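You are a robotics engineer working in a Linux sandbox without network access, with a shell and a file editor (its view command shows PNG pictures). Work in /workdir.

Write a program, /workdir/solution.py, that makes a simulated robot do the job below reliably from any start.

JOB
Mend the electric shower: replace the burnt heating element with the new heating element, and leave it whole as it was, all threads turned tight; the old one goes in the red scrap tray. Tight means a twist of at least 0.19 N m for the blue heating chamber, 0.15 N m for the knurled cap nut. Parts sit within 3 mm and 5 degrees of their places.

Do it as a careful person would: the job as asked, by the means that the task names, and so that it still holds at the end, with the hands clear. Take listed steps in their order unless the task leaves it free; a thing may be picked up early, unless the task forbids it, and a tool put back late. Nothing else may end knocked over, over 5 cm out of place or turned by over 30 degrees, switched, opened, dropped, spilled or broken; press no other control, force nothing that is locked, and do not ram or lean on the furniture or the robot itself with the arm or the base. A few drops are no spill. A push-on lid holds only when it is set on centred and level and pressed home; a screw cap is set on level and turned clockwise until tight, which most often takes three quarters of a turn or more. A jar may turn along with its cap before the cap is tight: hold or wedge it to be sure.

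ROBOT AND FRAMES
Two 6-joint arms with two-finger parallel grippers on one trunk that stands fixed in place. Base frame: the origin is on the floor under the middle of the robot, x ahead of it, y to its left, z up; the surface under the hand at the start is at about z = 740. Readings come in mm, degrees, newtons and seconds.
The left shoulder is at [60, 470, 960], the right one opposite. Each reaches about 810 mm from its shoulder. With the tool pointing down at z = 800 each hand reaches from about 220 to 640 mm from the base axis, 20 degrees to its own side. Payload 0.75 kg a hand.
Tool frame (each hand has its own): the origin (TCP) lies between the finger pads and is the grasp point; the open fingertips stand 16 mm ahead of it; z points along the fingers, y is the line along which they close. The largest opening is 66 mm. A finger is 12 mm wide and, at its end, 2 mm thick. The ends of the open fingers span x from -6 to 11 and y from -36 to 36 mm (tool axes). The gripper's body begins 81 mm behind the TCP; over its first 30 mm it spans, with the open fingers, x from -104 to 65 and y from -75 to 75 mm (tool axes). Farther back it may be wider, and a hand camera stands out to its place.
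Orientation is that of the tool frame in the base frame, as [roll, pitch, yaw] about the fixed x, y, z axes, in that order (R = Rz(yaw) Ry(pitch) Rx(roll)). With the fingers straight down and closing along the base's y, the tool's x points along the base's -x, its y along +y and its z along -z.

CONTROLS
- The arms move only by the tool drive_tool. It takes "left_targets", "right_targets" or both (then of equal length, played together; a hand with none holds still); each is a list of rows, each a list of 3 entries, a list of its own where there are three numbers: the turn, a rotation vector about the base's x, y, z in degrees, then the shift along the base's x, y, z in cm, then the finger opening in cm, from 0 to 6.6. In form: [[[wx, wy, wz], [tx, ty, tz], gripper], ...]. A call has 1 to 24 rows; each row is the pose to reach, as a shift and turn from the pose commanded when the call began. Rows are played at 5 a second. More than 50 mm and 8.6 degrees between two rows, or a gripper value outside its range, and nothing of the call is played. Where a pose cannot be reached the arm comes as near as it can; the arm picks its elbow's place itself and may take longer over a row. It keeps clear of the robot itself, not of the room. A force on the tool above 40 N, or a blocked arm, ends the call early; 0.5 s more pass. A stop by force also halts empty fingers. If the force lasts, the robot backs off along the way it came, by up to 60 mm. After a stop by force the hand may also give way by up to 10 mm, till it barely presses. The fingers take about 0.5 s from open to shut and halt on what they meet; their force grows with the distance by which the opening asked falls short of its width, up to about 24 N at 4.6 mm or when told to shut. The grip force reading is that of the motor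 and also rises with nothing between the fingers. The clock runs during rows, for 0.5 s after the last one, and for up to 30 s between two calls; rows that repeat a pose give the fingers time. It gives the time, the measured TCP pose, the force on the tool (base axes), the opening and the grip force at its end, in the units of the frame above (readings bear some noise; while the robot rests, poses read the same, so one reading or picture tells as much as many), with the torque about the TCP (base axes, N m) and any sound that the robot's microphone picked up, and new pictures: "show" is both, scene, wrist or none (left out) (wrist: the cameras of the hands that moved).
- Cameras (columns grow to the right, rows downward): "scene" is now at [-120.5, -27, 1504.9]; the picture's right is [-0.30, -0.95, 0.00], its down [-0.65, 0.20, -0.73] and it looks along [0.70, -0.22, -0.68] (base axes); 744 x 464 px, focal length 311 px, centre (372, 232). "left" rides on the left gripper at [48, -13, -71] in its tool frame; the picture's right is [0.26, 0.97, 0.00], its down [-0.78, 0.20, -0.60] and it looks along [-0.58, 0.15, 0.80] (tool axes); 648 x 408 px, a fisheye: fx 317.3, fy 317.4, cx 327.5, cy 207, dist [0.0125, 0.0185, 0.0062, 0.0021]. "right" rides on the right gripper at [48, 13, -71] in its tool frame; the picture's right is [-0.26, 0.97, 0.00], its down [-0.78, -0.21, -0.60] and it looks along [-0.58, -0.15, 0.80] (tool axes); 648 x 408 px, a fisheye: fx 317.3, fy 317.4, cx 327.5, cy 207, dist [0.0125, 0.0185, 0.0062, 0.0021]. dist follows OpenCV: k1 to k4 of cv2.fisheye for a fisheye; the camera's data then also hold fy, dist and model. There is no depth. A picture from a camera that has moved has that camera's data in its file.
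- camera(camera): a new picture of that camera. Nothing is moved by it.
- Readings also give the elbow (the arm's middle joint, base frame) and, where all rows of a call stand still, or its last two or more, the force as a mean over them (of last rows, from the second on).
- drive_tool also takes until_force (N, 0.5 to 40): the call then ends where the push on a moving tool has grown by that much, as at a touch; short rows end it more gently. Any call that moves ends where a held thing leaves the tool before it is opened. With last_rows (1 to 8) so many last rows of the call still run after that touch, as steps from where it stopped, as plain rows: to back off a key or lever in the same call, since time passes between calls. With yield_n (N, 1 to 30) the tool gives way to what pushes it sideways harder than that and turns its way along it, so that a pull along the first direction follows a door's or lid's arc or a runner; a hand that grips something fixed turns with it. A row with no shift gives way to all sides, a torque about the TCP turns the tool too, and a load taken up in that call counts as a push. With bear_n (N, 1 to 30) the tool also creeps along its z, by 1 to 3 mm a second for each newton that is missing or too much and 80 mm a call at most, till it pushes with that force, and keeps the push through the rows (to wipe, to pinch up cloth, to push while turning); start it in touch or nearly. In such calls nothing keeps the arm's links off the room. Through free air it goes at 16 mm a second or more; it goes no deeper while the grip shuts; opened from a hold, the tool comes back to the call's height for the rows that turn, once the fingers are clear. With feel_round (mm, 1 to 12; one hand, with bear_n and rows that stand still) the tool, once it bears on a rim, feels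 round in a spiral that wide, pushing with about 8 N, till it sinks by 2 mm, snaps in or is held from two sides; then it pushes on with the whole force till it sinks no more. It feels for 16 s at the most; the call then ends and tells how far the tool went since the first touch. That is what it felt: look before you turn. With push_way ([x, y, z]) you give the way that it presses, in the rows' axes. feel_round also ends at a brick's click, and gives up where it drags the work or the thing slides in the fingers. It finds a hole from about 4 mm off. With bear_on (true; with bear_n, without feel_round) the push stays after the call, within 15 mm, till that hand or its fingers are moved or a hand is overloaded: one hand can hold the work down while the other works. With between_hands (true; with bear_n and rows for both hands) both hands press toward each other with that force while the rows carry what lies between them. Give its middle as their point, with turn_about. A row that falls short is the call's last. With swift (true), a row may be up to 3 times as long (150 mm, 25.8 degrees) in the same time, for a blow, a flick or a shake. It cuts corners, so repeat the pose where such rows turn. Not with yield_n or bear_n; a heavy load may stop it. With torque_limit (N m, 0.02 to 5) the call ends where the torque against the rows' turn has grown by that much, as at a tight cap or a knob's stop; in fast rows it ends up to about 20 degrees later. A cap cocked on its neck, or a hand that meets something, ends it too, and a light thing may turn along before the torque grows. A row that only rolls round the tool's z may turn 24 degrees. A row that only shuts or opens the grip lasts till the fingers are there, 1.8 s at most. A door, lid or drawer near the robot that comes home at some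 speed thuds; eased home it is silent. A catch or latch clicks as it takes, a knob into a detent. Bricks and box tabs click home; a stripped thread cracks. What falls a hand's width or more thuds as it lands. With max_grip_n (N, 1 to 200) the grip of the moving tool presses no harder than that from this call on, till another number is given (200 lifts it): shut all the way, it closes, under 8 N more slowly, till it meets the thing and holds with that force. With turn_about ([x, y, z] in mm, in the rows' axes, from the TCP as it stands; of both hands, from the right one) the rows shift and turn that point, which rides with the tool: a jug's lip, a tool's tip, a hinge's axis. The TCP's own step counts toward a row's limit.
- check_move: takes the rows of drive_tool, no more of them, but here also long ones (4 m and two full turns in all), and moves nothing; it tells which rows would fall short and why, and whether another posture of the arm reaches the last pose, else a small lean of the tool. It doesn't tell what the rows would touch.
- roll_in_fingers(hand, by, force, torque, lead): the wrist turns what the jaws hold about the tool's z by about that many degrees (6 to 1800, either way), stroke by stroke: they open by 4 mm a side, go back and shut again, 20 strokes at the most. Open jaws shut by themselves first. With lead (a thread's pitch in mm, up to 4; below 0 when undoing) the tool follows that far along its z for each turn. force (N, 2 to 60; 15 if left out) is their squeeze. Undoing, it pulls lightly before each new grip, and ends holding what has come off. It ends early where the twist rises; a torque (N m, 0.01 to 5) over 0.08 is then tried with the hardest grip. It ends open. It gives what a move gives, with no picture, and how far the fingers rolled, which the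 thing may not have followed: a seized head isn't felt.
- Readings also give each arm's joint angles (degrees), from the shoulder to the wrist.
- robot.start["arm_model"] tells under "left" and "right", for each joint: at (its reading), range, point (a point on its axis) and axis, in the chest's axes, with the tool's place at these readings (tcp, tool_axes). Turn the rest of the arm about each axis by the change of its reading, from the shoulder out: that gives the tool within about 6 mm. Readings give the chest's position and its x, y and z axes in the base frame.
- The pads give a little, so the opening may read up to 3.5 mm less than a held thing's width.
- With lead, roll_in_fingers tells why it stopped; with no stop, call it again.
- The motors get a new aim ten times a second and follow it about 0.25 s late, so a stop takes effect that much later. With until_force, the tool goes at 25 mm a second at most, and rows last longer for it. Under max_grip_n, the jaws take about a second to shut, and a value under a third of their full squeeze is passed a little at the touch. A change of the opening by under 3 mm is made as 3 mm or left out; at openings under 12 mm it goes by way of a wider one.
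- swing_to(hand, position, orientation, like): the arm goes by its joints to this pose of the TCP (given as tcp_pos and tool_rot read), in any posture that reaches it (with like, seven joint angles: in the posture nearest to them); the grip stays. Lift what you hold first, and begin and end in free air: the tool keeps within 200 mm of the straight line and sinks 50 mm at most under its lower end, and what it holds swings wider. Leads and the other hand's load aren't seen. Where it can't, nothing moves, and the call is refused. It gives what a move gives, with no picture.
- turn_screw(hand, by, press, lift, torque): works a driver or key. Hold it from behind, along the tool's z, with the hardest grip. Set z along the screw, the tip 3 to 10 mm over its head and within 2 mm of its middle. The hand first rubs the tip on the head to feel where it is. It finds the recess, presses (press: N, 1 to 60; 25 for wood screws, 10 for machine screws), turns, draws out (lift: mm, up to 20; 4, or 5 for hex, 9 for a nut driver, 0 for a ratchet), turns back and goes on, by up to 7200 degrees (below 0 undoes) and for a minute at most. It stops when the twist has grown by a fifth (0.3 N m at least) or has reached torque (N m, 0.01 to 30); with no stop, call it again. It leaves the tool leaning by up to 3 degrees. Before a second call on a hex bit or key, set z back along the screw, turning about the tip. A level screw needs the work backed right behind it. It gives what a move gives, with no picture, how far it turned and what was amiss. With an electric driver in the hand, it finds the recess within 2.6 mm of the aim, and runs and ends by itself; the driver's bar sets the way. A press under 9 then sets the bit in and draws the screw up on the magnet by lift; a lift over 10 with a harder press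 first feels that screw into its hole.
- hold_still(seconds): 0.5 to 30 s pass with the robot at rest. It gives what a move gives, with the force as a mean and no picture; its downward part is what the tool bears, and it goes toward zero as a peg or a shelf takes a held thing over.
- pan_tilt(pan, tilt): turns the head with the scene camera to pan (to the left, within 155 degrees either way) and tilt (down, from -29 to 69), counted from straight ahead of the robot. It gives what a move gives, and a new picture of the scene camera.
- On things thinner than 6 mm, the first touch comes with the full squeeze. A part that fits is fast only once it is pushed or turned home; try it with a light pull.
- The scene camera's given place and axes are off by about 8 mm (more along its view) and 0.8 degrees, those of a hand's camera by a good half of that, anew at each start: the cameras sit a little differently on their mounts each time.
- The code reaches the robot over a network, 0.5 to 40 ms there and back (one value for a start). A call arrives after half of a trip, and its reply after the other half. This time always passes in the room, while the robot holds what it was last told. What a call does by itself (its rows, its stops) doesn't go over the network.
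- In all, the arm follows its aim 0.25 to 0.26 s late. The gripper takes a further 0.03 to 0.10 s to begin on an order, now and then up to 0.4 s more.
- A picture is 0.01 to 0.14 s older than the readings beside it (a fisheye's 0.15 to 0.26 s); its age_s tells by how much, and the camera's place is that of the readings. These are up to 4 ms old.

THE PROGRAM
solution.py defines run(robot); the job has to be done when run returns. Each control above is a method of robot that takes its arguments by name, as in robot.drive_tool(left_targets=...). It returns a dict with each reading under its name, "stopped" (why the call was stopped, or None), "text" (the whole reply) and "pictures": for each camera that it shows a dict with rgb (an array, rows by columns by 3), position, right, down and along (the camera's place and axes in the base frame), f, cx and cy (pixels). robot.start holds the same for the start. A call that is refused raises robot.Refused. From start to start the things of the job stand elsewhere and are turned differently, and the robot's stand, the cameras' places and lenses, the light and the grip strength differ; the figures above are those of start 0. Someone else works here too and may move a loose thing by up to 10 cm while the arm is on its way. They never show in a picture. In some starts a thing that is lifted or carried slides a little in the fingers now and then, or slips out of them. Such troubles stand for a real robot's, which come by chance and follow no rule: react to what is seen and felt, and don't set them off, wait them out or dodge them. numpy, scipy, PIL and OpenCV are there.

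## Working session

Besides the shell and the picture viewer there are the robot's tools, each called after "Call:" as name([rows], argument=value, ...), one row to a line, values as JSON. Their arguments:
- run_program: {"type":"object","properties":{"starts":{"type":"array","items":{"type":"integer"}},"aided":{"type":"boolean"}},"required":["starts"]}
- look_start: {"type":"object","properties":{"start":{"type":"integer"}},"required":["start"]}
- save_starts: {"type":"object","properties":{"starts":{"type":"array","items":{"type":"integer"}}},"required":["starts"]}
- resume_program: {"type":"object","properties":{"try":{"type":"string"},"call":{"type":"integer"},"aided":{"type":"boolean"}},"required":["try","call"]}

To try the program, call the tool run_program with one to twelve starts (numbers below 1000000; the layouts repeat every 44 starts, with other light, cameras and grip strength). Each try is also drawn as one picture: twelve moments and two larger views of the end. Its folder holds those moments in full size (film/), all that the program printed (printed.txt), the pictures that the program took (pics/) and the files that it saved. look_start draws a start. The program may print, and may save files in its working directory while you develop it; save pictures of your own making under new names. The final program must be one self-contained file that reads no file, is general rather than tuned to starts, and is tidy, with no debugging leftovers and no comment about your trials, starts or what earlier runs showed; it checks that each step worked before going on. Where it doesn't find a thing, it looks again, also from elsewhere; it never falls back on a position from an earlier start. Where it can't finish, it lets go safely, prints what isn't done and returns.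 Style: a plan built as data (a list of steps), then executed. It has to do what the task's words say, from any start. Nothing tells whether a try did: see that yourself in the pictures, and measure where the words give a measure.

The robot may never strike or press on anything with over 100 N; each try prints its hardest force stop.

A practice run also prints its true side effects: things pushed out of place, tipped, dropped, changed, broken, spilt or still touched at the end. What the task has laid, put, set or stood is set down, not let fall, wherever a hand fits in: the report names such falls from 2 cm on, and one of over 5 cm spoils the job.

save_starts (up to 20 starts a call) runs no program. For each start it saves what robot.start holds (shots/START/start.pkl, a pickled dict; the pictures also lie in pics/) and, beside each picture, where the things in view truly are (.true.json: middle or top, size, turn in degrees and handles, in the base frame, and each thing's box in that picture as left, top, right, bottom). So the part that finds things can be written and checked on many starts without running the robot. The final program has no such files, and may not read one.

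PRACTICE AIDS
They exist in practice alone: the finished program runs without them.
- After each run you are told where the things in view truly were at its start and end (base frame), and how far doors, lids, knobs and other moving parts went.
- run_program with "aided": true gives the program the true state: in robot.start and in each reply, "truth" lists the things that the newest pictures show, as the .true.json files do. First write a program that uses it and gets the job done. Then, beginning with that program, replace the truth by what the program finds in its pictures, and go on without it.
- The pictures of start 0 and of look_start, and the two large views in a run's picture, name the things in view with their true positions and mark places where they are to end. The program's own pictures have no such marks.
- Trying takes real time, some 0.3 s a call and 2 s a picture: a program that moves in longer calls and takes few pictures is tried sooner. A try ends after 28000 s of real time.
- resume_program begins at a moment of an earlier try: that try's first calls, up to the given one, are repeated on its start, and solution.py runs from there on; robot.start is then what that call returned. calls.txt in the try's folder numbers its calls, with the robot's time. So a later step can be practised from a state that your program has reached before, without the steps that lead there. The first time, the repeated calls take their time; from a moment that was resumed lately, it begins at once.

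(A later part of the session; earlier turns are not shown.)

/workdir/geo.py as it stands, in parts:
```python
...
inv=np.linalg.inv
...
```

```bash
mkdir -p /workdir/src && cd /workdir && cat > src/a_geom.py <<'E'
import cv2
import numpy as np
from numpy.linalg import inv, norm
from scipy import ndimage
from scipy.optimize import least_squares
from scipy.spatial import cKDTree
from scipy.spatial.transform import Rotation

UP = np.array([0.0, 0.0, 1.0])
DOWN = np.diag([-1.0, 1.0, -1.0])


class Trouble(Exception):
    """A step did not work."""


# ---------------------------------------------------------------- geometry (mm, degrees)

def turn(vector):
    return Rotation.from_rotvec(np.array(vector, float), degrees=True).as_matrix()


def turn_of(matrix):
    return Rotation.from_matrix(matrix).as_rotvec(degrees=True)


def rot_y(angle):
    c, s = np.cos(np.radians(angle)), np.sin(np.radians(angle))
    return np.array([[c, 0, s], [0, 1.0, 0], [-s, 0, c]])


def rot_z(angle):
    c, s = np.cos(np.radians(angle)), np.sin(np.radians(angle))
    return np.array([[c, -s, 0], [s, c, 0], [0, 0, 1.0]])


def frame(rotation=np.eye(3), place=(0, 0, 0)):
    pose = np.eye(4)
    pose[:3, :3], pose[:3, 3] = rotation, place
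    return pose


def frame_of(six):
    return frame(turn(six[3:6]), six[:3])


def six_of(pose):
    return np.r_[pose[:3, 3], turn_of(pose[:3, :3])]


def carry(pose, points):
    return np.asarray(points, float) @ pose[:3, :3].T + pose[:3, 3]


def shifted(pose, shift):
    return frame(pose[:3, :3], pose[:3, 3] + shift)


def raised(pose, height):
    return shifted(pose, height * UP)


def gap(pose, goal):
    """Shift and turn from one pose to another, in base axes."""
    return np.r_[goal[:3, 3] - pose[:3, 3], turn_of(goal[:3, :3] @ pose[:3, :3].T)]


def heading(vector):
    return np.degrees(np.arctan2(vector[1], vector[0]))


def wrap(angle, period=360.0):
    return (angle + period / 2) % period - period / 2


def unit(vector):
    return np.asarray(vector, float) / norm(vector)


def level(angle):
    return rot_z(angle)[:, 0]


def slope(pose):
    """Angle between a pose's z and the vertical line."""
    return np.degrees(np.arccos(min(1.0, abs(pose[2, 2]))))


# ---------------------------------------------------------------- pictures

class View:
    """A picture with its lens and the best known pose of its camera."""

    def __init__(self, picture, pose=None):
        self.rgb = picture["rgb"]
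        self.focal = np.array([picture["f"], picture.get("fy", picture["f"])])
        self.centre = np.array([picture["cx"], picture["cy"]])
        self.dist = picture.get("dist")
        u, _, v = np.linalg.svd(np.c_[picture["right"], picture["down"], picture["along"]])
        self.given = frame(u @ v, picture["position"])
        self.pose = self.given if pose is None else pose

    def bend(self, angle):
        k, square = self.dist, angle * angle
        return angle * (1 + square * (k[0] + square * (k[1] + square * (k[2] + square * k[3]))))

    def pixels(self, points, pose=None):
        pose = self.pose if pose is None else pose
        local = (np.asarray(points, float) - pose[:3, 3]) @ pose[:3, :3]
        if self.dist is None:
            return local[..., :2] / np.maximum(local[..., 2:], 1e-3) * self.focal + self.centre
        side = np.hypot(local[..., 0], local[..., 1]) + 1e-9
        scale = self.bend(np.arctan2(side, local[..., 2])) / side
        return local[..., :2] * scale[..., None] * self.focal + self.centre

    def rays(self, pixels):
        flat = (np.asarray(pixels, float) - self.centre) / self.focal
        side = norm(flat, axis=-1, keepdims=True) + 1e-9
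        if self.dist is None:
            angle = np.arctan(side)
        else:
            angles = np.linspace(0, 1.6, 801)
            angle = np.interp(side, self.bend(angles), angles)
        return np.concatenate([flat / side * np.sin(angle), np.cos(angle)], -1) @ self.pose[:3, :3].T

    def on_level(self, pixels, height):
        rays = self.rays(pixels)
        return self.pose[:3, 3] + rays * (height - self.pose[2, 3]) / np.minimum(rays[..., 2:], -1e-3)

    def shows(self, pixels, margin=2):
        rows, columns = self.rgb.shape[:2]
        return ((pixels >= margin) & (pixels <= np.array([columns, rows]) - 1 - margin)).all(-1)


def sample(image, pixels):
    """Image values at an array of pixel places."""
    flat = np.asarray(pixels, np.float32).reshape(-1, 2)
    padded = np.resize(flat, (-(-len(flat) // 1024), 1024, 2))
    values = cv2.remap(image, padded, None, cv2.INTER_LINEAR, borderMode=cv2.BORDER_REPLICATE)
    return values.reshape((-1,) + image.shape[2:])[:len(flat)].reshape(np.shape(pixels)[:-1] + image.shape[2:])


E
cat > src/b_arm.py <<'E'
# ---------------------------------------------------------------- arms

SIDE = {"left": -1, "right": 1}
UPPER_ARM, FOREARM, HAND = np.array([60.0, 0.0, 300.0]), 300.0, 199.7
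JOINT_LOW = np.array([-170, -100, 14, -170, -100, -168.0])
JOINT_HIGH = np.array([170, 67, 170, 170, 121, 168.0])
# Friction leaves a joint at its command plus one of these, by the way it last moved.
LAG_RISING = np.array([-0.12, 0.30, -0.05, -0.15, -0.15, -0.22])
LAG_FALLING = np.array([0.17, 2.00, 0.70, 0.22, 0.30, 0.18])
OPEN = 66.0


def shoulder(hand):
    return np.array([60.0, -470.0 * SIDE[hand], 960.0])


def forward(hand, joints, jacobian=False):
    """Tool pose at these joint angles; on request also its change per degree of each joint."""
    side, base = SIDE[hand], shoulder(hand)
    waist = rot_z(side * joints[0])
    upper = waist @ rot_y(joints[1])
    fore = upper @ rot_y(joints[2])
    rolled = fore @ rot_z(side * joints[3])
    bent = rolled @ rot_y(joints[4])
    elbow = base + upper @ UPPER_ARM
    wrist = elbow + fore[:, 2] * FOREARM
    pose = frame(bent @ rot_z(side * joints[5]), wrist + bent[:, 2] * HAND)
    if not jacobian:
        return pose
    axes = np.array([side * UP, waist[:, 1], waist[:, 1], side * fore[:, 2], rolled[:, 1], side * bent[:, 2]])
    levers = pose[:3, 3] - np.array([base, base, elbow, wrist, wrist, wrist])
    return pose, np.vstack([np.radians(np.cross(axes, levers)).T, axes.T])


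def inverse(hand, pose, near=None):
    """Joint angles for a tool pose (elbow up, wrist unflipped), or None if it is out of reach."""
    side = SIDE[hand]
    wrist = pose[:3, 3] - pose[:3, 2] * HAND - shoulder(hand)
    span, upper = norm(wrist), norm(UPPER_ARM)
    if not 150 < span < upper + FOREARM - 0.5:
        return None
    crook = np.degrees(np.arctan2(UPPER_ARM[0], UPPER_ARM[2]))
    at_shoulder = np.degrees(np.arccos((upper ** 2 + span ** 2 - FOREARM ** 2) / (2 * upper * span)))
    at_elbow = np.degrees(np.arccos((span ** 2 - upper ** 2 - FOREARM ** 2) / (2 * upper * FOREARM)))
    lift, bend = np.degrees(np.arccos(wrist[2] / span)) - at_shoulder - crook, at_elbow + crook
    rest = (rot_z(heading(wrist)) @ rot_y(lift + bend)).T @ pose[:3, :3]
    joints = np.array([side * heading(wrist), lift, bend, side * heading(rest[:, 2]),
                       np.degrees(np.arccos(np.clip(rest[2, 2], -1, 1))),
                       side * np.degrees(np.arctan2(rest[2, 1], -rest[2, 0]))])
    return joints if near is None else near + wrap(joints - near)


class Arm:
    """One arm: its readings, its calibration, and moves that make up for joint friction."""

    def __init__(self, robot, hand):
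        self.robot, self.hand = robot, hand
        self.offsets = np.zeros(6)
        self.take(robot.start)
        self.given_mount = inv(forward(hand, self.joints)) @ View(robot.start["pictures"][hand]).given
        self.mount = self.given_mount
        self.command = self.joints - (LAG_RISING + LAG_FALLING) / 2
        self.opening = OPEN

    def take(self, reply):
        """Keep a reply's readings; the tool pose refines the coarsely rounded joint angles."""
        self.reply = reply
        read = lambda name: np.array(reply[f"{self.hand}_{name}"], float)
        joints = np.delete(read("joint angles"), 2)
        pose, jacobian = forward(self.hand, joints, True)
        tool = frame(Rotation.from_euler("xyz", read("tool_rot"), degrees=True).as_matrix(), read("tcp_pos"))
        weights = np.repeat([0.4, 0.7], 3)
        self.joints = joints + np.linalg.lstsq(np.vstack([jacobian * weights[:, None], np.eye(6)]),
                                               np.r_[gap(pose, tool) * weights, np.zeros(6)], rcond=None)[0]
        self.force, self.torque, self.width = read("force"), read("ft_torque"), float(read("grip_width"))
        return reply

    @property
    def pose(self):
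        return forward(self.hand, self.joints + self.offsets)

    def solve(self, pose, near=None):
        """Joint readings at which the tool truly has this pose, or None."""
        joints = inverse(self.hand, pose, None if near is None else near + self.offsets)
        if joints is None:
            return None
        joints = joints - self.offsets
        return joints if (joints > JOINT_LOW).all() and (joints < JOINT_HIGH).all() else None

    def facing(self, place, roll=0.0, lean=0.0):
        """Tool pose at a place, pointing down; leaning outward and rolled as seen from the shoulder."""
        bearing = heading(np.asarray(place) - shoulder(self.hand))
        return frame(rot_z(bearing) @ rot_y(-lean) @ rot_z(roll) @ DOWN, place)

    def play(self, commands, opening=None, **options):
        """Send commanded joint angles as rows."""
        if opening is not None:
            self.opening = float(np.clip(opening, 0, OPEN))
        reply = None
        for first in range(0, len(commands), 24):
            part, start = commands[first:first + 24], forward(self.hand, self.command)
            steps = [gap(start, forward(self.hand, joints)) for joints in part]
            rows = [[step[3:].tolist(), (step[:3] / 10).tolist(), self.opening / 10] for step in steps]
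            reply = self.take(self.robot.drive_tool(**{f"{self.hand}_targets": rows}, **options))
            self.command = part[-1].copy()
            if reply["stopped"]:
                break
        return reply

    def with_slack(self, path):
        """Commands under which the joints follow a path in spite of their friction."""
        commands, last, command = [], self.joints, self.command
        for joints in path:
            moves = np.abs(joints - last) > 0.04
            command = np.where(moves, joints - np.where(joints > last, LAG_RISING, LAG_FALLING), command)
            last = np.where(moves, joints, last)
            commands.append(command)
        return commands

    def paced(self, commands, step=45.0, swing=8.0):
        """The same commands with rows put in between wherever a step is too long."""
        rows, last = [], self.command
        for command in commands:
            change = gap(forward(self.hand, last), forward(self.hand, command))
            count = int(max(norm(change[:3]) / step, norm(change[3:]) / swing)) + 1
            rows += [last + (command - last) * (i + 1) / count for i in range(count)]
            last = command
        return rows

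    def line(self, goal, step):
        """Joint angles along the straight line from the tool's pose to a goal."""
        start, joints = self.pose, self.joints
        change = gap(start, goal)
        count = int(max(norm(change[:3]) / step, norm(change[3:]) / 6.5)) + 1
        path = []
        for share in np.arange(1, count + 1) / count:
            joints = self.solve(frame(turn(change[3:] * share) @ start[:3, :3], start[:3, 3] + change[:3] * share),
                                joints)
            if joints is None:
                raise Trouble(f"the {self.hand} arm cannot reach {goal[:3, 3].round()}")
            path.append(joints)
        return path

    def follow(self, path, rest=1, free=True, **options):
        """Run along joint angles. In free air, learn where each joint now stands in its slack."""
        before = self.joints
        rows = self.paced(self.with_slack(path))
        reply = self.play(rows + rows[-1:] * rest, **options)
        if free:
            last = path[-1] - ([before] + path)[max(0, len(path) - 3)]
            lag = np.clip(self.joints - self.command, LAG_RISING, LAG_FALLING)
            moved = (np.abs(self.joints - before) > 0.08) & (np.abs(last) > 0.04) & (not reply["stopped"])
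            self.command = self.joints - np.where(moved, np.where(last > 0, LAG_RISING, LAG_FALLING), lag)
        return reply

    def move(self, goal, step=35.0, **options):
        return self.follow(self.line(goal, step), **options)

    def settle(self, goal, sideways=0.5, upright=1.5, tries=5):
        """Correct the pose until the tool stands at the goal; the last sideways bit is the wrist's."""
        for _ in range(tries):
            miss = gap(self.pose, goal)
            if abs(miss[2]) > upright or norm(miss[:2]) > 2.5 or norm(miss[3:]) > 0.9:
                self.move(goal)
            elif norm(miss[:2]) > sideways:
                jacobian = forward(self.hand, self.joints + self.offsets, True)[1]
                nudge = np.linalg.lstsq(jacobian[np.ix_([0, 1, 5], [3, 4, 5])], miss[[0, 1, 5]], rcond=0.02)[0]
                self.follow([self.joints + np.r_[0, 0, 0, nudge]])
            else:
                break

    def grip(self, opening, **options):
        """Set the fingers with the arm at rest; gives the width that they stop at."""
        self.play([self.command] * 2, opening, **options)
        return self.width

    def wait(self, seconds=0.5):
        return self.take(self.robot.hold_still(seconds=seconds))

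    def look(self):
        """A picture from the hand, taken at rest."""
        for _ in range(3):
            before = self.pose
            self.play([self.command])
            if norm(gap(before, self.pose)[:3]) < 0.7:
                break
        view = View(self.robot.camera(camera=self.hand)["pictures"][self.hand], self.pose @ self.mount)
        view.hand, view.joints, view.width = self.hand, self.joints, self.width
        keep(view, self)  # DEBUG
        return view


E
cat > src/c_plate.py <<'E'
# ---------------------------------------------------------------- the spray plate's holes

BENCH = 740.0
RINGS = ((29.0, 18), (37.0, 24), (45.0, 30))
HOLES = np.array([[radius * np.sin(a), radius * np.cos(a), (45 - radius) * 0.023]
                  for radius, count in RINGS for a in np.arange(count) * 2 * np.pi / count])
HOLES_HIGH = 846.0


def dark_dots(rgb):
    """Middles of small dark spots on a light ground."""
    grey = cv2.GaussianBlur(rgb.astype(np.float32).mean(2), (0, 0), 0.8)
    ground = cv2.morphologyEx(grey, cv2.MORPH_CLOSE, cv2.getStructuringElement(cv2.MORPH_ELLIPSE, (11, 11)))
    depth = (ground - grey) / np.maximum(ground, 30)
    labels, _ = ndimage.label(depth > 0.07)
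    dots = []
    for number, box in enumerate(ndimage.find_objects(labels), 1):
        spot = labels[box] == number
        if max(spot.shape) > 12 or spot.sum() < max(3, 0.5 * spot.size):
            continue
        weight = (depth[box] - 0.07) * spot
        if weight.max() > 0.04 and ground[box].mean() > 90:
            row, column = ndimage.center_of_mass(weight)
            dots.append((box[1].start + column, box[0].start + row))
    return np.array(dots).reshape(-1, 2)


def find_plate(view, near, reach):
    """Pose of the plate's holes (turn known up to 60 degrees) within reach of a place, or None."""
    dots = dark_dots(view.rgb)
    flat = view.on_level(dots, near[2])[:, :2] - near[:2]
    half = int(reach) + 56
    inside = (np.abs(flat) < half - 1).all(1)
    dots, flat = dots[inside], flat[inside]
    if len(dots) < 20:
        return None
    votes = np.zeros((2 * half + 1,) * 2, np.float32)
    np.add.at(votes, tuple(np.round(flat + half).astype(int).T), 1)
    radii = np.hypot(*np.mgrid[-56:57, -56:57])
    guesses = []
    for scale in (0.88, 0.92, 0.96, 1.0, 1.04, 1.08, 1.12):
        rings = sum(np.exp(-((radii - radius * scale) / 1.4) ** 2) for radius, _ in RINGS)
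        score = cv2.filter2D(votes, -1, (rings - 0.3 * (radii < 54 * scale)).astype(np.float32),
                             borderType=cv2.BORDER_CONSTANT)
        guesses.append((score.max(), scale, np.array(np.unravel_index(score.argmax(), score.shape)) - half))
    tree, eye = cKDTree(HOLES[:, :2]), view.pose[:3, 3]
    for _, scale, middle in sorted(guesses, key=lambda guess: -guess[0])[:3]:
        local = (flat - middle) / scale
        angle = max(np.arange(-30, 30), key=lambda a: np.exp(-(tree.query(local @ rot_z(a)[:2, :2])[0] / 2) ** 2).sum())
        distance, index = tree.query(local @ rot_z(angle)[:2, :2])
        good = distance < 2.8
        pose = frame(rot_z(angle), eye + (near + np.r_[middle, 0] - eye) / scale)
        for limit in (4.0, 2.5, 1.2, 0.8):
            if good.sum() < 18:
                break
            misfit = lambda six: (view.pixels(carry(pose @ frame_of(six), HOLES[index[good]])) - dots[good]).ravel()
            pose = pose @ frame_of(least_squares(misfit, np.zeros(6), loss="soft_l1", f_scale=limit / 3).x)
            distance, index = cKDTree(view.pixels(carry(pose, HOLES))).query(dots)
            good = distance < limit
        if good.sum() >= 24 and np.median(distance[good]) < 0.35:
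            return pose
    return None


def calibrate(arm, sightings):
    """Fit joint offsets and camera mount to (view, plate in the camera's frame) pairs; gives the plate's pose."""
    first = sightings[0][0].pose @ sightings[0][1]

    def plate(values):
        return frame(rot_z(heading(first[:, 0]) + values[15]), np.r_[first[:2, 3], HOLES_HIGH] + values[12:15])

    def misfit(values):
        mount, parts = frame_of(values[6:12]) @ arm.given_mount, []
        for view, seen in sightings:
            miss = gap(plate(values), forward(arm.hand, view.joints + values[:6]) @ mount @ seen)
            parts.append(np.r_[miss[:3] / 0.3, miss[3:5] / 0.15, wrap(miss[5], 60) / 0.1])
        return np.r_[np.concatenate(parts), values[:6] / [0.5, 1, 1, 3, 2, 2], values[6:9] / 8, values[9:12] / 0.5,
                     values[14] / 3]

    fit = least_squares(misfit, np.zeros(16), loss="soft_l1", f_scale=2.0)
    arm.offsets, arm.mount = fit.x[:6], frame_of(fit.x[6:12]) @ arm.given_mount
    print("cal", fit.x, np.abs(fit.fun[:-13]).max())  # DEBUG
    return plate(fit.x)


E
cat > src/dbg.py <<'E'
import pickle
np.set_printoptions(precision=2, suppress=True, linewidth=220)
KEPT = [0]
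TAG = ['']
def keep(view, arm=None):
    KEPT[0] += 1
    d = dict(view.__dict__)
    if arm is not None:
        d.update(offsets=arm.offsets, mount=arm.mount, given_mount=arm.given_mount, truth=arm.reply.get('truth'), t=arm.reply['t'])
    pickle.dump(d, open(f'v{KEPT[0]:03d}_{TAG[0]}.pkl', 'wb'))
def st(a, tag=''):
    r = a.reply; P = a.pose
    print(f"{tag} t={r['t']} {a.hand} p{P[:3,3]} tilt{P[:2,2]*57.3} yaw{heading(-P[:,0]):.1f} F{a.force} T{a.torque} w{a.width} {r[a.hand+'_finger_force']} lag{a.joints-a.command}", r['stopped'] or '')
def extra(r):
    skip = ('t:', 'left_', 'right_', 'chest', 'head pan', 'left joints', 'right joints')
    return ' | '.join(l for l in r['text'].split('\n') if not l.startswith(skip))
def tru(r, *names):
    for t in r.get('truth') or []:
        if any(n in t['name'] for n in names): print('   truth', t)
E
cat > e5.py <<'E'
def run(robot):
    a=Arm(robot,'left')
    T={t['name']:t for t in robot.start['truth']}
    c=np.r_[T['knurled cap nut']['centre'][:2],HOLES_HIGH]
    S=[]
    for z,roll,lean,side in ((935,0,0,0),(925,-75,0,0),(925,75,0,0),(925,0,15,0),(925,0,0,18),(925,0,0,-18),(910,0,0,0)):
        G=a.facing(np.r_[c[:2],z],roll,lean); G[:3,:3]=turn(level(heading(c-shoulder('left')))*side)@G[:3,:3]
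        a.move(G); print('miss',gap(a.pose,G)); v=a.look(); p=find_plate(v,c,30); S.append((v,inv(v.pose)@p))
    P=calibrate(a,S); print(six_of(P))
    rng=np.random.default_rng(1)
    for i in range(8):
        G=a.facing(P[:3,3]+np.r_[rng.normal(size=2)*10,80+rng.normal()*10],rng.normal()*20)
        t=a.reply['t']; a.move(G); m=gap(a.pose,G); a.settle(G); m2=gap(a.pose,G); t=a.reply['t']-t; a.wait(1); print(m,m2,gap(a.pose,G),t)
    G=a.facing(P[:3,3]+[0,0,70]); a.move(G); a.settle(G)
    pickle.dump((a.offsets,a.mount,P,a.command),open('cal.pkl','wb'))
E
cat > mk.sh <<'E'
#!/bin/bash
cat src/[a-c]_*.py src/dbg.py "$@" > solution.py
E
chmod +x mk.sh; ./mk.sh e5.py; python3 - <<'E'
import sys; sys.path.insert(0,'/workdir')
from solution import *
for h in SIDE:
    q=np.array([40,20,70,-30,60,100.]); print(inverse(h,forward(h,q)))
E
```

```text
[ 40.  20.  70. -30.  60. 100.]
[ 40.  20.  70. -30.  60. 100.]
```

Call:
run_program(starts=[0,4], aided=true)

```text
start 0: the program ran to its end; ended at 84 s after 76 calls; force stops 0; side effects: none; picture: runs/009_start0/film.png
truly, at the start (base frame, mm): grey spray plate middle [425.0, 45.0, 840.0], turned -90.0 degrees; new heating element middle [297.0, -214.0, 749.0], turned 53.0 degrees; knurled cap nut middle [425.0, 45.0, 868.0], turned -90.0 degrees; scrap top [417.0, -110.0, 744.0], turned 44.0 degrees; red scrap tray middle [417.0, -110.0, 752.0], turned 44.0 degrees; red grommet middle [480.0, -360.0, 749.0], turned -90.0 degrees; notched timber block middle [310.0, -400.0, 765.0], turned -86.0 degrees; punched steel stud middle [465.0, -440.0, 757.0], turned -3.0 degrees; leaflet middle [616.0, 43.0, 873.0], turned -93.0 degrees
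truly, at the end (base frame, mm): grey spray plate middle [425.0, 45.0, 840.0], turned -90.0 degrees; new heating element middle [297.0, -214.0, 749.0], turned 53.0 degrees; knurled cap nut middle [425.0, 45.0, 868.0], turned -90.0 degrees; scrap top [417.0, -110.0, 744.0], turned 44.0 degrees; leaflet middle [616.0, 43.0, 873.0], turned -93.0 degrees; red scrap tray middle [417.0, -110.0, 752.0], turned 44.0 degrees; red grommet middle [480.0, -360.0, 749.0], turned -90.0 degrees; notched timber block middle [310.0, -400.0, 765.0], turned -86.0 degrees; punched steel stud middle [465.0, -440.0, 757.0], turned -3.0 degrees
miss [ 1.1  -1.24  6.82 -0.39 -0.35 -0.22]
miss [-0.08  1.25 -0.57  0.15 -0.29  0.13]
miss [-1.65 -0.19 -7.8  -0.14  0.3   0.03]
miss [-1.95 -0.92  5.8  -0.37  0.15 -0.2 ]
miss [ 2.2  -0.14  0.3  -0.04 -0.22  0.32]
miss [-2.33 -1.35 -0.09 -0.33  0.38 -0.16]
miss [ 1.36  2.33 -2.37  0.12 -0.17  0.27]
cal [ 0.    0.29 -0.21 -2.53  0.89  1.3  -7.83 -3.06  3.11 -0.08 -0.7  -0.08 10.43  2.67 -0.76  1.5 ] 0.7301004772931682
[428.84  51.8  845.24   0.     0.     0.53]
[ 0.83 -2.21  1.49 -0.25 -0.48  0.07] [-0.3   0.32  1.26  0.5  -0.2   0.03] [-0.26  0.28  0.93  0.54 -0.17  0.03] 2.6999999999999993
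[-1.67 -0.77  1.53 -0.55  0.21 -0.26] [-0.55  1.85 -0.43  0.43 -0.06 -0.11] [-0.58  1.97 -0.54  0.44 -0.05 -0.11] 6.4999999999999964
[ 2.19  0.66  0.92 -0.38 -0.01  0.21] [-1.02  0.43 -0.24 -0.05  0.38 -0.12] [-1.12  0.52 -0.17 -0.05  0.43 -0.11] 5.5
[ 0.4   2.17 -1.21  0.49  0.2  -0.02] [-1.19 -1.88 -0.34 -0.04 -0.02  0.05] [-1.34 -1.8  -0.54 -0.01 -0.02  0.04] 5.700000000000003
[ 0.15  0.36  0.27 -0.17 -0.    0.41] [ 0.15  0.36  0.27 -0.17 -0.    0.41] [-0.08  0.41  0.24 -0.15  0.02  0.4 ] 1.3999999999999986
[-0.63  0.67 -6.07  0.35  0.36 -0.06] [-0.81  0.24 -0.43  0.23 -0.01 -0.19] [-1.    0.34 -0.54  0.25  0.02 -0.19] 6.100000000000001
[-1.57 -0.62 -0.67  0.09  0.26 -0.08] [ 2.54  0.55 -1.08  0.14 -0.1  -0.38] [ 2.63  0.57 -1.45  0.16 -0.09 -0.38] 6.299999999999997
[-2.24 -0.28 -1.26 -0.11  0.2   0.33] [ 2.09  0.22  0.82 -0.13  0.02  0.23] [ 2.29  0.01  0.95 -0.19 -0.01  0.23] 5.700000000000003

start 4: the program ran to its end; ended at 81 s after 72 calls; force stops 0; side effects: none; picture: runs/009_start4/film.png
truly, at the start (base frame, mm): grey spray plate middle [425.0, 145.0, 840.0], turned -90.0 degrees; new heating element middle [314.0, 136.0, 749.0], turned 166.0 degrees; knurled cap nut middle [425.0, 145.0, 868.0], turned -90.0 degrees; scrap top [356.0, -16.0, 744.0], turned 148.0 degrees; red scrap tray middle [356.0, -16.0, 752.0], turned 148.0 degrees; notched timber block middle [310.0, -300.0, 765.0], turned -86.0 degrees; red grommet middle [480.0, -260.0, 749.0], turned -90.0 degrees
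truly, at the end (base frame, mm): grey spray plate middle [425.0, 145.0, 840.0], turned -90.0 degrees; new heating element middle [314.0, 136.0, 749.0], turned 166.0 degrees; knurled cap nut middle [425.0, 145.0, 868.0], turned -90.0 degrees; scrap top [356.0, -16.0, 744.0], turned 148.0 degrees; red scrap tray middle [356.0, -16.0, 752.0], turned 148.0 degrees; leaflet middle [713.0, 194.0, 873.0], turned -96.0 degrees; notched timber block middle [310.0, -300.0, 765.0], turned -86.0 degrees; red grommet middle [480.0, -260.0, 749.0], turned -90.0 degrees
miss [-0.58  1.91  4.88 -0.79 -0.31 -0.06]
miss [-1.43 -1.89 -0.99  0.17  0.19  0.12]
miss [ 1.09  0.51  1.62 -0.06 -0.2   0.15]
miss [-1.03  0.06 -1.88  0.53  0.12 -0.08]
miss [ 2.37  0.7   2.6  -0.3  -0.31  0.01]
miss [-2.93 -2.33 -0.37 -0.23 -0.05 -0.33]
miss [ 1.08  1.81  2.64  0.1  -0.04  0.55]
cal [-0.   -0.1  -0.06 -0.5   1.53  2.35 -1.78 -1.69 -0.17  0.02 -0.46 -0.13 -2.73  3.61  0.31  2.36] 1.6594350821208081
[421.32 147.1  846.31   0.     0.     0.57]
[ 1.91 -1.98 12.54 -1.53 -1.06 -0.35] [-0.26 -0.34 -1.15 -0.2   0.38 -0.2 ] [-0.39 -0.46 -1.8  -0.17  0.42 -0.21] 3.900000000000002
[-0.62  0.96  1.06  0.12  0.12 -0.02] [ 2.   -1.21 -0.85 -0.01 -0.46  0.22] [ 1.87 -1.08 -1.4   0.03 -0.41  0.23] 6.5
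[-1.71 -0.43  0.09  0.24  0.15 -0.27] [ 0.48  0.14 -0.27  0.07 -0.08  0.13] [ 0.5   0.12 -0.6   0.09 -0.05  0.13] 2.799999999999997
[ 0.1   2.23 -0.1   0.11  0.13  0.04] [-0.52  0.16 -0.   -0.27  0.72 -0.04] [-0.4   0.04 -0.07 -0.27  0.72 -0.04] 5.5
[ 2.49 -2.67  1.81 -0.51 -0.56 -0.15] [-0.43  0.12 -0.31 -0.08 -0.09  0.46] [-0.59  0.19 -0.4  -0.05 -0.07  0.46] 3.1000000000000014
[ 1.57  1.9  -1.43  0.14  0.01 -0.03] [ 0.12 -0.13 -0.36  0.03  0.04 -0.12] [-0.2  -0.   -0.94  0.08  0.11 -0.12] 5.299999999999997
[ 0.75  1.02 -0.59  0.22  0.19  0.23] [-0.48 -1.46  0.79  0.04 -0.12  0.04] [-0.69 -1.25  0.74  0.07 -0.09  0.04] 6.300000000000004
[-1.55 -1.37  0.06 -0.18  0.07 -0.06] [ 0.13 -0.09  0.05 -0.15 -0.66 -0.23] [-0.11  0.05 -0.01 -0.14 -0.65 -0.23] 3.8999999999999915
```

```bash
cd /workdir; cat > e6.py <<'E'
def run(robot):
    a=Arm(robot,'left')
    G=a.facing([400,80,930]); a.move(G); a.move(G)
    L=[]
    for j,s in enumerate((0.1,0.4,0.2,0.12,0.12,0.15)):
        c0=a.command.copy(); q0=a.joints.copy(); out=[]
        for k in list(range(1,7))+list(range(5,-7,-1))+list(range(-5,7))+[-6,6,-6,0]:
            c=c0.copy(); c[j]+=k*s; a.play([c,c]); out.append((k*s,a.joints[j]-c0[j])); L.append((j,c,a.joints.copy()))
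        print(j,' '.join(f'{x:.2f}:{y-x:.2f}' for x,y in out)); print('   others',a.joints-q0)
    pickle.dump(L,open('log.pkl','wb'))
E
./mk.sh e6.py
```

```text
(no output)
```

Call:
run_program(starts=[0,9], aided=true)

```text
start 0: the program ran to its end; ended at 191 s after 206 calls; force stops 0; side effects: none; picture: runs/010_start0/film.png
truly, at the start (base frame, mm): grey spray plate middle [425.0, 45.0, 840.0], turned -90.0 degrees; new heating element middle [297.0, -214.0, 749.0], turned 53.0 degrees; knurled cap nut middle [425.0, 45.0, 868.0], turned -90.0 degrees; scrap top [417.0, -110.0, 744.0], turned 44.0 degrees; red scrap tray middle [417.0, -110.0, 752.0], turned 44.0 degrees; red grommet middle [480.0, -360.0, 749.0], turned -90.0 degrees; notched timber block middle [310.0, -400.0, 765.0], turned -86.0 degrees; punched steel stud middle [465.0, -440.0, 757.0], turned -3.0 degrees; leaflet middle [616.0, 43.0, 873.0], turned -93.0 degrees
truly, at the end (base frame, mm): grey spray plate middle [425.0, 45.0, 840.0], turned -90.0 degrees; new heating element middle [297.0, -214.0, 749.0], turned 53.0 degrees; knurled cap nut middle [425.0, 45.0, 868.0], turned -90.0 degrees; scrap top [417.0, -110.0, 744.0], turned 44.0 degrees; leaflet middle [616.0, 43.0, 873.0], turned -93.0 degrees; red scrap tray middle [417.0, -110.0, 752.0], turned 44.0 degrees; red grommet middle [480.0, -360.0, 749.0], turned -90.0 degrees; notched timber block middle [310.0, -400.0, 765.0], turned -86.0 degrees; punched steel stud middle [465.0, -440.0, 757.0], turned -3.0 degrees
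0 0.10:0.06 0.20:-0.03 0.30:-0.11 0.40:-0.18 0.50:-0.12 0.60:-0.04 0.50:0.04 0.40:0.13 0.30:0.23 0.20:0.33 0.10:0.30 0.00:0.37 -0.10:0.38 -0.20:0.38 -0.30:0.37 -0.40:0.32 -0.50:0.41 -0.60:0.41 -0.50:0.30 -0.40:0.20 -0.30:0.10 -0.20:0.01 -0.10:-0.01 0.00:-0.05 0.10:-0.12 0.20:-0.15 0.30:-0.12 0.40:-0.01 0.50:-0.02 0.60:-0.05 -0.60:0.12 0.60:0.09 -0.60:0.24 0.00:-0.04
   others [-0.21 -0.81 -0.39 -0.2   0.51  0.1 ]
1 0.40:0.79 0.80:0.40 1.20:0.04 1.60:-0.09 2.00:0.09 2.40:-0.15 2.00:0.32 1.60:0.69 1.20:1.09 0.80:1.46 0.40:1.84 0.00:2.04 -0.40:1.79 -0.80:1.74 -1.20:1.73 -1.60:1.89 -2.00:1.87 -2.40:1.63 -2.00:1.21 -1.60:0.78 -1.20:0.38 -0.80:0.25 -0.40:0.03 0.00:-0.19 0.40:0.10 0.80:0.03 1.20:-0.07 1.60:-0.05 2.00:0.26 2.40:-0.02 -2.40:1.22 2.40:-0.37 -2.40:1.34 0.00:-0.12
   others [ 0.19 -1.31  0.66  0.19 -0.51  0.19]
2 0.20:0.78 0.40:0.48 0.60:0.30 0.80:0.11 1.00:-0.07 1.20:0.53 1.00:0.81 0.80:0.92 0.60:0.66 0.40:0.70 0.20:0.90 0.00:0.58 -0.20:0.52 -0.40:0.71 -0.60:0.40 -0.80:0.58 -1.00:0.34 -1.20:0.50 -1.00:0.30 -0.80:0.10 -0.60:0.41 -0.40:0.31 -0.20:0.35 0.00:0.22 0.20:0.29 0.40:0.05 0.60:0.30 0.80:0.30 1.00:0.14 1.20:-0.00 -1.20:0.90 1.20:-0.30 -1.20:0.38 0.00:-0.29
   others [-0.06  0.65 -1.26 -0.08  0.41 -0.08]
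3 0.12:-0.36 0.24:-0.48 0.36:-0.11 0.48:-0.24 0.60:-0.35 0.72:-0.47 0.60:-0.35 0.48:-0.23 0.36:-0.11 0.24:0.01 0.12:0.13 0.00:-0.35 -0.12:-0.23 -0.24:-0.11 -0.36:0.01 -0.48:0.13 -0.60:-0.35 -0.72:-0.23 -0.60:-0.35 -0.48:-0.47 -0.36:-0.39 -0.24:-0.52 -0.12:-0.42 0.00:-0.54 0.12:-0.37 0.24:-0.49 0.36:-0.40 0.48:-0.52 0.60:-0.44 0.72:-0.48 -0.72:-0.13 0.72:-0.27 -0.72:-0.13 0.00:-0.37
   others [-0.01  0.09  0.81 -0.13 -0.39 -0.2 ]
4 0.12:-0.26 0.24:-0.38 0.36:-0.30 0.48:-0.41 0.60:0.17 0.72:0.10 0.60:0.22 0.48:0.53 0.36:0.05 0.24:0.17 0.12:0.30 0.00:0.42 -0.12:0.66 -0.24:0.20 -0.36:0.32 -0.48:0.44 -0.60:0.55 -0.72:0.67 -0.60:0.55 -0.48:0.42 -0.36:0.30 -0.24:0.18 -0.12:0.05 0.00:-0.07 0.12:0.21 0.24:0.08 0.36:0.00 0.48:-0.06 0.60:-0.18 0.72:-0.30 -0.72:0.57 0.72:0.15 -0.72:0.27 0.00:-0.42
   others [ 0.    0.06 -0.12  0.13 -0.28 -0.01]
5 0.15:0.04 0.30:0.19 0.45:0.10 0.60:-0.05 0.75:0.24 0.90:0.09 0.75:0.24 0.60:0.39 0.45:0.61 0.30:0.39 0.15:0.54 0.00:0.26 -0.15:0.41 -0.30:0.56 -0.45:0.51 -0.60:0.66 -0.75:0.44 -0.90:0.59 -0.75:0.44 -0.60:0.29 -0.45:0.15 -0.30:0.00 -0.15:0.14 0.00:-0.01 0.15:-0.16 0.30:0.07 0.45:-0.05 0.60:0.16 0.75:0.01 0.90:0.26 -0.90:0.45 0.90:0.06 -0.90:0.67 0.00:-0.04
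   others [ 0.04 -0.02 -0.    0.1   0.59 -0.22]

start 9: the program ran to its end; ended at 193 s after 206 calls; force stops 0; side effects: none; picture: runs/010_start9/film.png
truly, at the start (base frame, mm): grey spray plate middle [425.0, 45.0, 840.0], turned -90.0 degrees; new heating element middle [559.0, -58.0, 749.0], turned 16.0 degrees; knurled cap nut middle [425.0, 45.0, 868.0], turned -90.0 degrees; scrap top [368.0, -206.0, 744.0], turned -64.0 degrees; red scrap tray middle [368.0, -206.0, 752.0], turned -64.0 degrees; notched timber block middle [310.0, -400.0, 765.0], turned -86.0 degrees; red grommet middle [480.0, -360.0, 749.0], turned -90.0 degrees; punched steel stud middle [465.0, -440.0, 757.0], turned -3.0 degrees; leaflet middle [713.0, -39.0, 873.0], turned -86.0 degrees
truly, at the end (base frame, mm): grey spray plate middle [425.0, 45.0, 840.0], turned -90.0 degrees; new heating element middle [559.0, -58.0, 749.0], turned 16.0 degrees; knurled cap nut middle [425.0, 45.0, 868.0], turned -90.0 degrees; scrap top [368.0, -206.0, 744.0], turned -64.0 degrees; red scrap tray middle [368.0, -206.0, 752.0], turned -64.0 degrees; leaflet middle [713.0, -39.0, 873.0], turned -86.0 degrees; notched timber block middle [310.0, -400.0, 765.0], turned -86.0 degrees; red grommet middle [480.0, -360.0, 749.0], turned -90.0 degrees; punched steel stud middle [465.0, -440.0, 757.0], turned -3.0 degrees
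0.02 0.30:0.05 0.40:-0.04 0.50:-0.04 0.60:-0.07 0.50:0.04 0.40:0.13 0.30:0.22 0.20:0.29 0.10:0.40 0.00:0.41 -0.10:0.40 -0.20:0.42 -0.30:0.38 -0.40:0.44 -0.50:0.32 -0.60:0.33 -0.50:0.23 -0.40:0.13 -0.30:0.03 -0.20:-0.08 -0.10:0.00 0.00:-0.10 0.10:-0.11 0.20:-0.05 0.30:-0.02 0.40:-0.07 0.50:-0.03 0.60:-0.10 -0.60:0.25 0.60:0.03 -0.60:0.26 0.00:-0.05
   others [-0.22 -0.95  0.81  0.08 -0.4   0.26]
1 0.40:0.64 0.80:0.23 1.20:-0.02 1.60:-0.12 2.00:-0.18 2.40:-0.19 2.00:0.18 1.60:0.61 1.20:1.00 0.80:1.33 0.40:1.71 0.00:1.93 -0.40:1.69 -0.80:1.57 -1.20:1.22 -1.60:1.60 -2.00:1.80 -2.40:1.53 -2.00:1.13 -1.60:0.71 -1.20:0.31 -0.80:-0.09 -0.40:-0.34 0.00:0.05 0.40:-0.31 0.80:-0.06 1.20:-0.41 1.60:0.03 2.00:-0.25 2.40:-0.23 -2.40:1.77 2.40:-0.24 -2.40:1.57 0.00:0.11
   others [ 0.2  -0.94  0.31 -0.   -0.09  0.  ]
2 0.20:0.88 0.40:0.70 0.60:0.82 0.80:0.80 1.00:1.02 1.20:0.79 1.00:0.99 0.80:1.04 0.60:0.45 0.40:0.65 0.20:0.94 0.00:1.08 -0.20:1.21 -0.40:1.36 -0.60:1.48 -0.80:1.30 -1.00:1.27 -1.20:1.19 -1.00:0.95 -0.80:0.91 -0.60:0.89 -0.40:0.76 -0.20:1.00 0.00:0.78 0.20:0.65 0.40:0.88 0.60:0.69 0.80:0.57 1.00:0.62 1.20:0.70 -1.20:1.69 1.20:0.66 -1.20:1.44 0.00:1.09
   others [ 0.03  0.34  0.02 -0.05 -0.09  0.01]
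3 0.12:-0.19 0.24:-0.31 0.36:-0.43 0.48:-0.34 0.60:-0.46 0.72:-0.28 0.60:-0.16 0.48:-0.03 0.36:-0.12 0.24:-0.01 0.12:0.11 0.00:0.23 -0.12:0.15 -0.24:0.27 -0.36:0.29 -0.48:0.23 -0.60:0.34 -0.72:0.35 -0.60:0.23 -0.48:0.11 -0.36:-0.01 -0.24:-0.12 -0.12:-0.24 0.00:-0.36 0.12:-0.19 0.24:-0.31 0.36:-0.43 0.48:-0.32 0.60:-0.43 0.72:-0.55 -0.72:0.06 0.72:-0.19 -0.72:0.05 0.00:-0.37
   others [-0.03  0.02  0.03 -0.24 -0.17 -0.1 ]
4 0.12:-0.41 0.24:-0.50 0.36:-0.48 0.48:-0.58 0.60:-0.53 0.72:-0.48 0.60:-0.35 0.48:-0.06 0.36:0.06 0.24:-0.23 0.12:-0.16 0.00:-0.02 -0.12:0.08 -0.24:-0.25 -0.36:-0.12 -0.48:-0.02 -0.60:0.11 -0.72:-0.07 -0.60:-0.19 -0.48:-0.27 -0.36:-0.39 -0.24:-0.51 -0.12:-0.66 0.00:-0.78 0.12:-0.31 0.24:-0.42 0.36:-0.55 0.48:-0.64 0.60:-0.75 0.72:-0.45 -0.72:0.12 0.72:-0.41 -0.72:0.23 0.00:-0.66
   others [ 0.02  0.03 -0.04  0.2  -0.2  -0.  ]
5 0.15:-0.20 0.30:-0.32 0.45:-0.20 0.60:-0.35 0.75:-0.50 0.90:-0.65 0.75:-0.50 0.60:-0.35 0.45:-0.20 0.30:-0.03 0.15:0.12 0.00:-0.13 -0.15:0.02 -0.30:0.17 -0.45:0.32 -0.60:0.35 -0.75:0.51 -0.90:0.14 -0.75:-0.08 -0.60:-0.23 -0.45:-0.38 -0.30:0.03 -0.15:-0.11 0.00:-0.27 0.15:-0.11 0.30:-0.26 0.45:-0.41 0.60:-0.56 0.75:-0.20 0.90:-0.16 -0.90:0.45 0.90:-0.55 -0.90:0.56 0.00:-0.34
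   others [ 0.02  0.06 -0.27 -0.09  0.68 -0.29]
```

```bash
cd /workdir; cat runs/010*/printed.txt
```

```text
0 0.10:0.06 0.20:-0.03 0.30:-0.11 0.40:-0.18 0.50:-0.12 0.60:-0.04 0.50:0.04 0.40:0.13 0.30:0.23 0.20:0.33 0.10:0.30 0.00:0.37 -0.10:0.38 -0.20:0.38 -0.30:0.37 -0.40:0.32 -0.50:0.41 -0.60:0.41 -0.50:0.30 -0.40:0.20 -0.30:0.10 -0.20:0.01 -0.10:-0.01 0.00:-0.05 0.10:-0.12 0.20:-0.15 0.30:-0.12 0.40:-0.01 0.50:-0.02 0.60:-0.05 -0.60:0.12 0.60:0.09 -0.60:0.24 0.00:-0.04
   others [-0.21 -0.81 -0.39 -0.2   0.51  0.1 ]
1 0.40:0.79 0.80:0.40 1.20:0.04 1.60:-0.09 2.00:0.09 2.40:-0.15 2.00:0.32 1.60:0.69 1.20:1.09 0.80:1.46 0.40:1.84 0.00:2.04 -0.40:1.79 -0.80:1.74 -1.20:1.73 -1.60:1.89 -2.00:1.87 -2.40:1.63 -2.00:1.21 -1.60:0.78 -1.20:0.38 -0.80:0.25 -0.40:0.03 0.00:-0.19 0.40:0.10 0.80:0.03 1.20:-0.07 1.60:-0.05 2.00:0.26 2.40:-0.02 -2.40:1.22 2.40:-0.37 -2.40:1.34 0.00:-0.12
   others [ 0.19 -1.31  0.66  0.19 -0.51  0.19]
2 0.20:0.78 0.40:0.48 0.60:0.30 0.80:0.11 1.00:-0.07 1.20:0.53 1.00:0.81 0.80:0.92 0.60:0.66 0.40:0.70 0.20:0.90 0.00:0.58 -0.20:0.52 -0.40:0.71 -0.60:0.40 -0.80:0.58 -1.00:0.34 -1.20:0.50 -1.00:0.30 -0.80:0.10 -0.60:0.41 -0.40:0.31 -0.20:0.35 0.00:0.22 0.20:0.29 0.40:0.05 0.60:0.30 0.80:0.30 1.00:0.14 1.20:-0.00 -1.20:0.90 1.20:-0.30 -1.20:0.38 0.00:-0.29
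   others [-0.06  0.65 -1.26 -0.08  0.41 -0.08]
3 0.12:-0.36 0.24:-0.48 0.36:-0.11 0.48:-0.24 0.60:-0.35 0.72:-0.47 0.60:-0.35 0.48:-0.23 0.36:-0.11 0.24:0.01 0.12:0.13 0.00:-0.35 -0.12:-0.23 -0.24:-0.11 -0.36:0.01 -0.48:0.13 -0.60:-0.35 -0.72:-0.23 -0.60:-0.35 -0.48:-0.47 -0.36:-0.39 -0.24:-0.52 -0.12:-0.42 0.00:-0.54 0.12:-0.37 0.24:-0.49 0.36:-0.40 0.48:-0.52 0.60:-0.44 0.72:-0.48 -0.72:-0.13 0.72:-0.27 -0.72:-0.13 0.00:-0.37
   others [-0.01  0.09  0.81 -0.13 -0.39 -0.2 ]
4 0.12:-0.26 0.24:-0.38 0.36:-0.30 0.48:-0.41 0.60:0.17 0.72:0.10 0.60:0.22 0.48:0.53 0.36:0.05 0.24:0.17 0.12:0.30 0.00:0.42 -0.12:0.66 -0.24:0.20 -0.36:0.32 -0.48:0.44 -0.60:0.55 -0.72:0.67 -0.60:0.55 -0.48:0.42 -0.36:0.30 -0.24:0.18 -0.12:0.05 0.00:-0.07 0.12:0.21 0.24:0.08 0.36:0.00 0.48:-0.06 0.60:-0.18 0.72:-0.30 -0.72:0.57 0.72:0.15 -0.72:0.27 0.00:-0.42
   others [ 0.    0.06 -0.12  0.13 -0.28 -0.01]
5 0.15:0.04 0.30:0.19 0.45:0.10 0.60:-0.05 0.75:0.24 0.90:0.09 0.75:0.24 0.60:0.39 0.45:0.61 0.30:0.39 0.15:0.54 0.00:0.26 -0.15:0.41 -0.30:0.56 -0.45:0.51 -0.60:0.66 -0.75:0.44 -0.90:0.59 -0.75:0.44 -0.60:0.29 -0.45:0.15 -0.30:0.00 -0.15:0.14 0.00:-0.01 0.15:-0.16 0.30:0.07 0.45:-0.05 0.60:0.16 0.75:0.01 0.90:0.26 -0.90:0.45 0.90:0.06 -0.90:0.67 0.00:-0.04
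   others [ 0.04 -0.02 -0.    0.1   0.59 -0.22]
0 0.10:0.07 0.20:0.02 0.30:0.05 0.40:-0.04 0.50:-0.04 0.60:-0.07 0.50:0.04 0.40:0.13 0.30:0.22 0.20:0.29 0.10:0.40 0.00:0.41 -0.10:0.40 -0.20:0.42 -0.30:0.38 -0.40:0.44 -0.50:0.32 -0.60:0.33 -0.50:0.23 -0.40:0.13 -0.30:0.03 -0.20:-0.08 -0.10:0.00 0.00:-0.10 0.10:-0.11 0.20:-0.05 0.30:-0.02 0.40:-0.07 0.50:-0.03 0.60:-0.10 -0.60:0.25 0.60:0.03 -0.60:0.26 0.00:-0.05
   others [-0.22 -0.95  0.81  0.08 -0.4   0.26]
1 0.40:0.64 0.80:0.23 1.20:-0.02 1.60:-0.12 2.00:-0.18 2.40:-0.19 2.00:0.18 1.60:0.61 1.20:1.00 0.80:1.33 0.40:1.71 0.00:1.93 -0.40:1.69 -0.80:1.57 -1.20:1.22 -1.60:1.60 -2.00:1.80 -2.40:1.53 -2.00:1.13 -1.60:0.71 -1.20:0.31 -0.80:-0.09 -0.40:-0.34 0.00:0.05 0.40:-0.31 0.80:-0.06 1.20:-0.41 1.60:0.03 2.00:-0.25 2.40:-0.23 -2.40:1.77 2.40:-0.24 -2.40:1.57 0.00:0.11
   others [ 0.2  -0.94  0.31 -0.   -0.09  0.  ]
2 0.20:0.88 0.40:0.70 0.60:0.82 0.80:0.80 1.00:1.02 1.20:0.79 1.00:0.99 0.80:1.04 0.60:0.45 0.40:0.65 0.20:0.94 0.00:1.08 -0.20:1.21 -0.40:1.36 -0.60:1.48 -0.80:1.30 -1.00:1.27 -1.20:1.19 -1.00:0.95 -0.80:0.91 -0.60:0.89 -0.40:0.76 -0.20:1.00 0.00:0.78 0.20:0.65 0.40:0.88 0.60:0.69 0.80:0.57 1.00:0.62 1.20:0.70 -1.20:1.69 1.20:0.66 -1.20:1.44 0.00:1.09
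   others [ 0.03  0.34  0.02 -0.05 -0.09  0.01]
3 0.12:-0.19 0.24:-0.31 0.36:-0.43 0.48:-0.34 0.60:-0.46 0.72:-0.28 0.60:-0.16 0.48:-0.03 0.36:-0.12 0.24:-0.01 0.12:0.11 0.00:0.23 -0.12:0.15 -0.24:0.27 -0.36:0.29 -0.48:0.23 -0.60:0.34 -0.72:0.35 -0.60:0.23 -0.48:0.11 -0.36:-0.01 -0.24:-0.12 -0.12:-0.24 0.00:-0.36 0.12:-0.19 0.24:-0.31 0.36:-0.43 0.48:-0.32 0.60:-0.43 0.72:-0.55 -0.72:0.06 0.72:-0.19 -0.72:0.05 0.00:-0.37
   others [-0.03  0.02  0.03 -0.24 -0.17 -0.1 ]
4 0.12:-0.41 0.24:-0.50 0.36:-0.48 0.48:-0.58 0.60:-0.53 0.72:-0.48 0.60:-0.35 0.48:-0.06 0.36:0.06 0.24:-0.23 0.12:-0.16 0.00:-0.02 -0.12:0.08 -0.24:-0.25 -0.36:-0.12 -0.48:-0.02 -0.60:0.11 -0.72:-0.07 -0.60:-0.19 -0.48:-0.27 -0.36:-0.39 -0.24:-0.51 -0.12:-0.66 0.00:-0.78 0.12:-0.31 0.24:-0.42 0.36:-0.55 0.48:-0.64 0.60:-0.75 0.72:-0.45 -0.72:0.12 0.72:-0.41 -0.72:0.23 0.00:-0.66
   others [ 0.02  0.03 -0.04  0.2  -0.2  -0.  ]
5 0.15:-0.20 0.30:-0.32 0.45:-0.20 0.60:-0.35 0.75:-0.50 0.90:-0.65 0.75:-0.50 0.60:-0.35 0.45:-0.20 0.30:-0.03 0.15:0.12 0.00:-0.13 -0.15:0.02 -0.30:0.17 -0.45:0.32 -0.60:0.35 -0.75:0.51 -0.90:0.14 -0.75:-0.08 -0.60:-0.23 -0.45:-0.38 -0.30:0.03 -0.15:-0.11 0.00:-0.27 0.15:-0.11 0.30:-0.26 0.45:-0.41 0.60:-0.56 0.75:-0.20 0.90:-0.16 -0.90:0.45 0.90:-0.55 -0.90:0.56 0.00:-0.34
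   others [ 0.02  0.06 -0.27 -0.09  0.68 -0.29]
```

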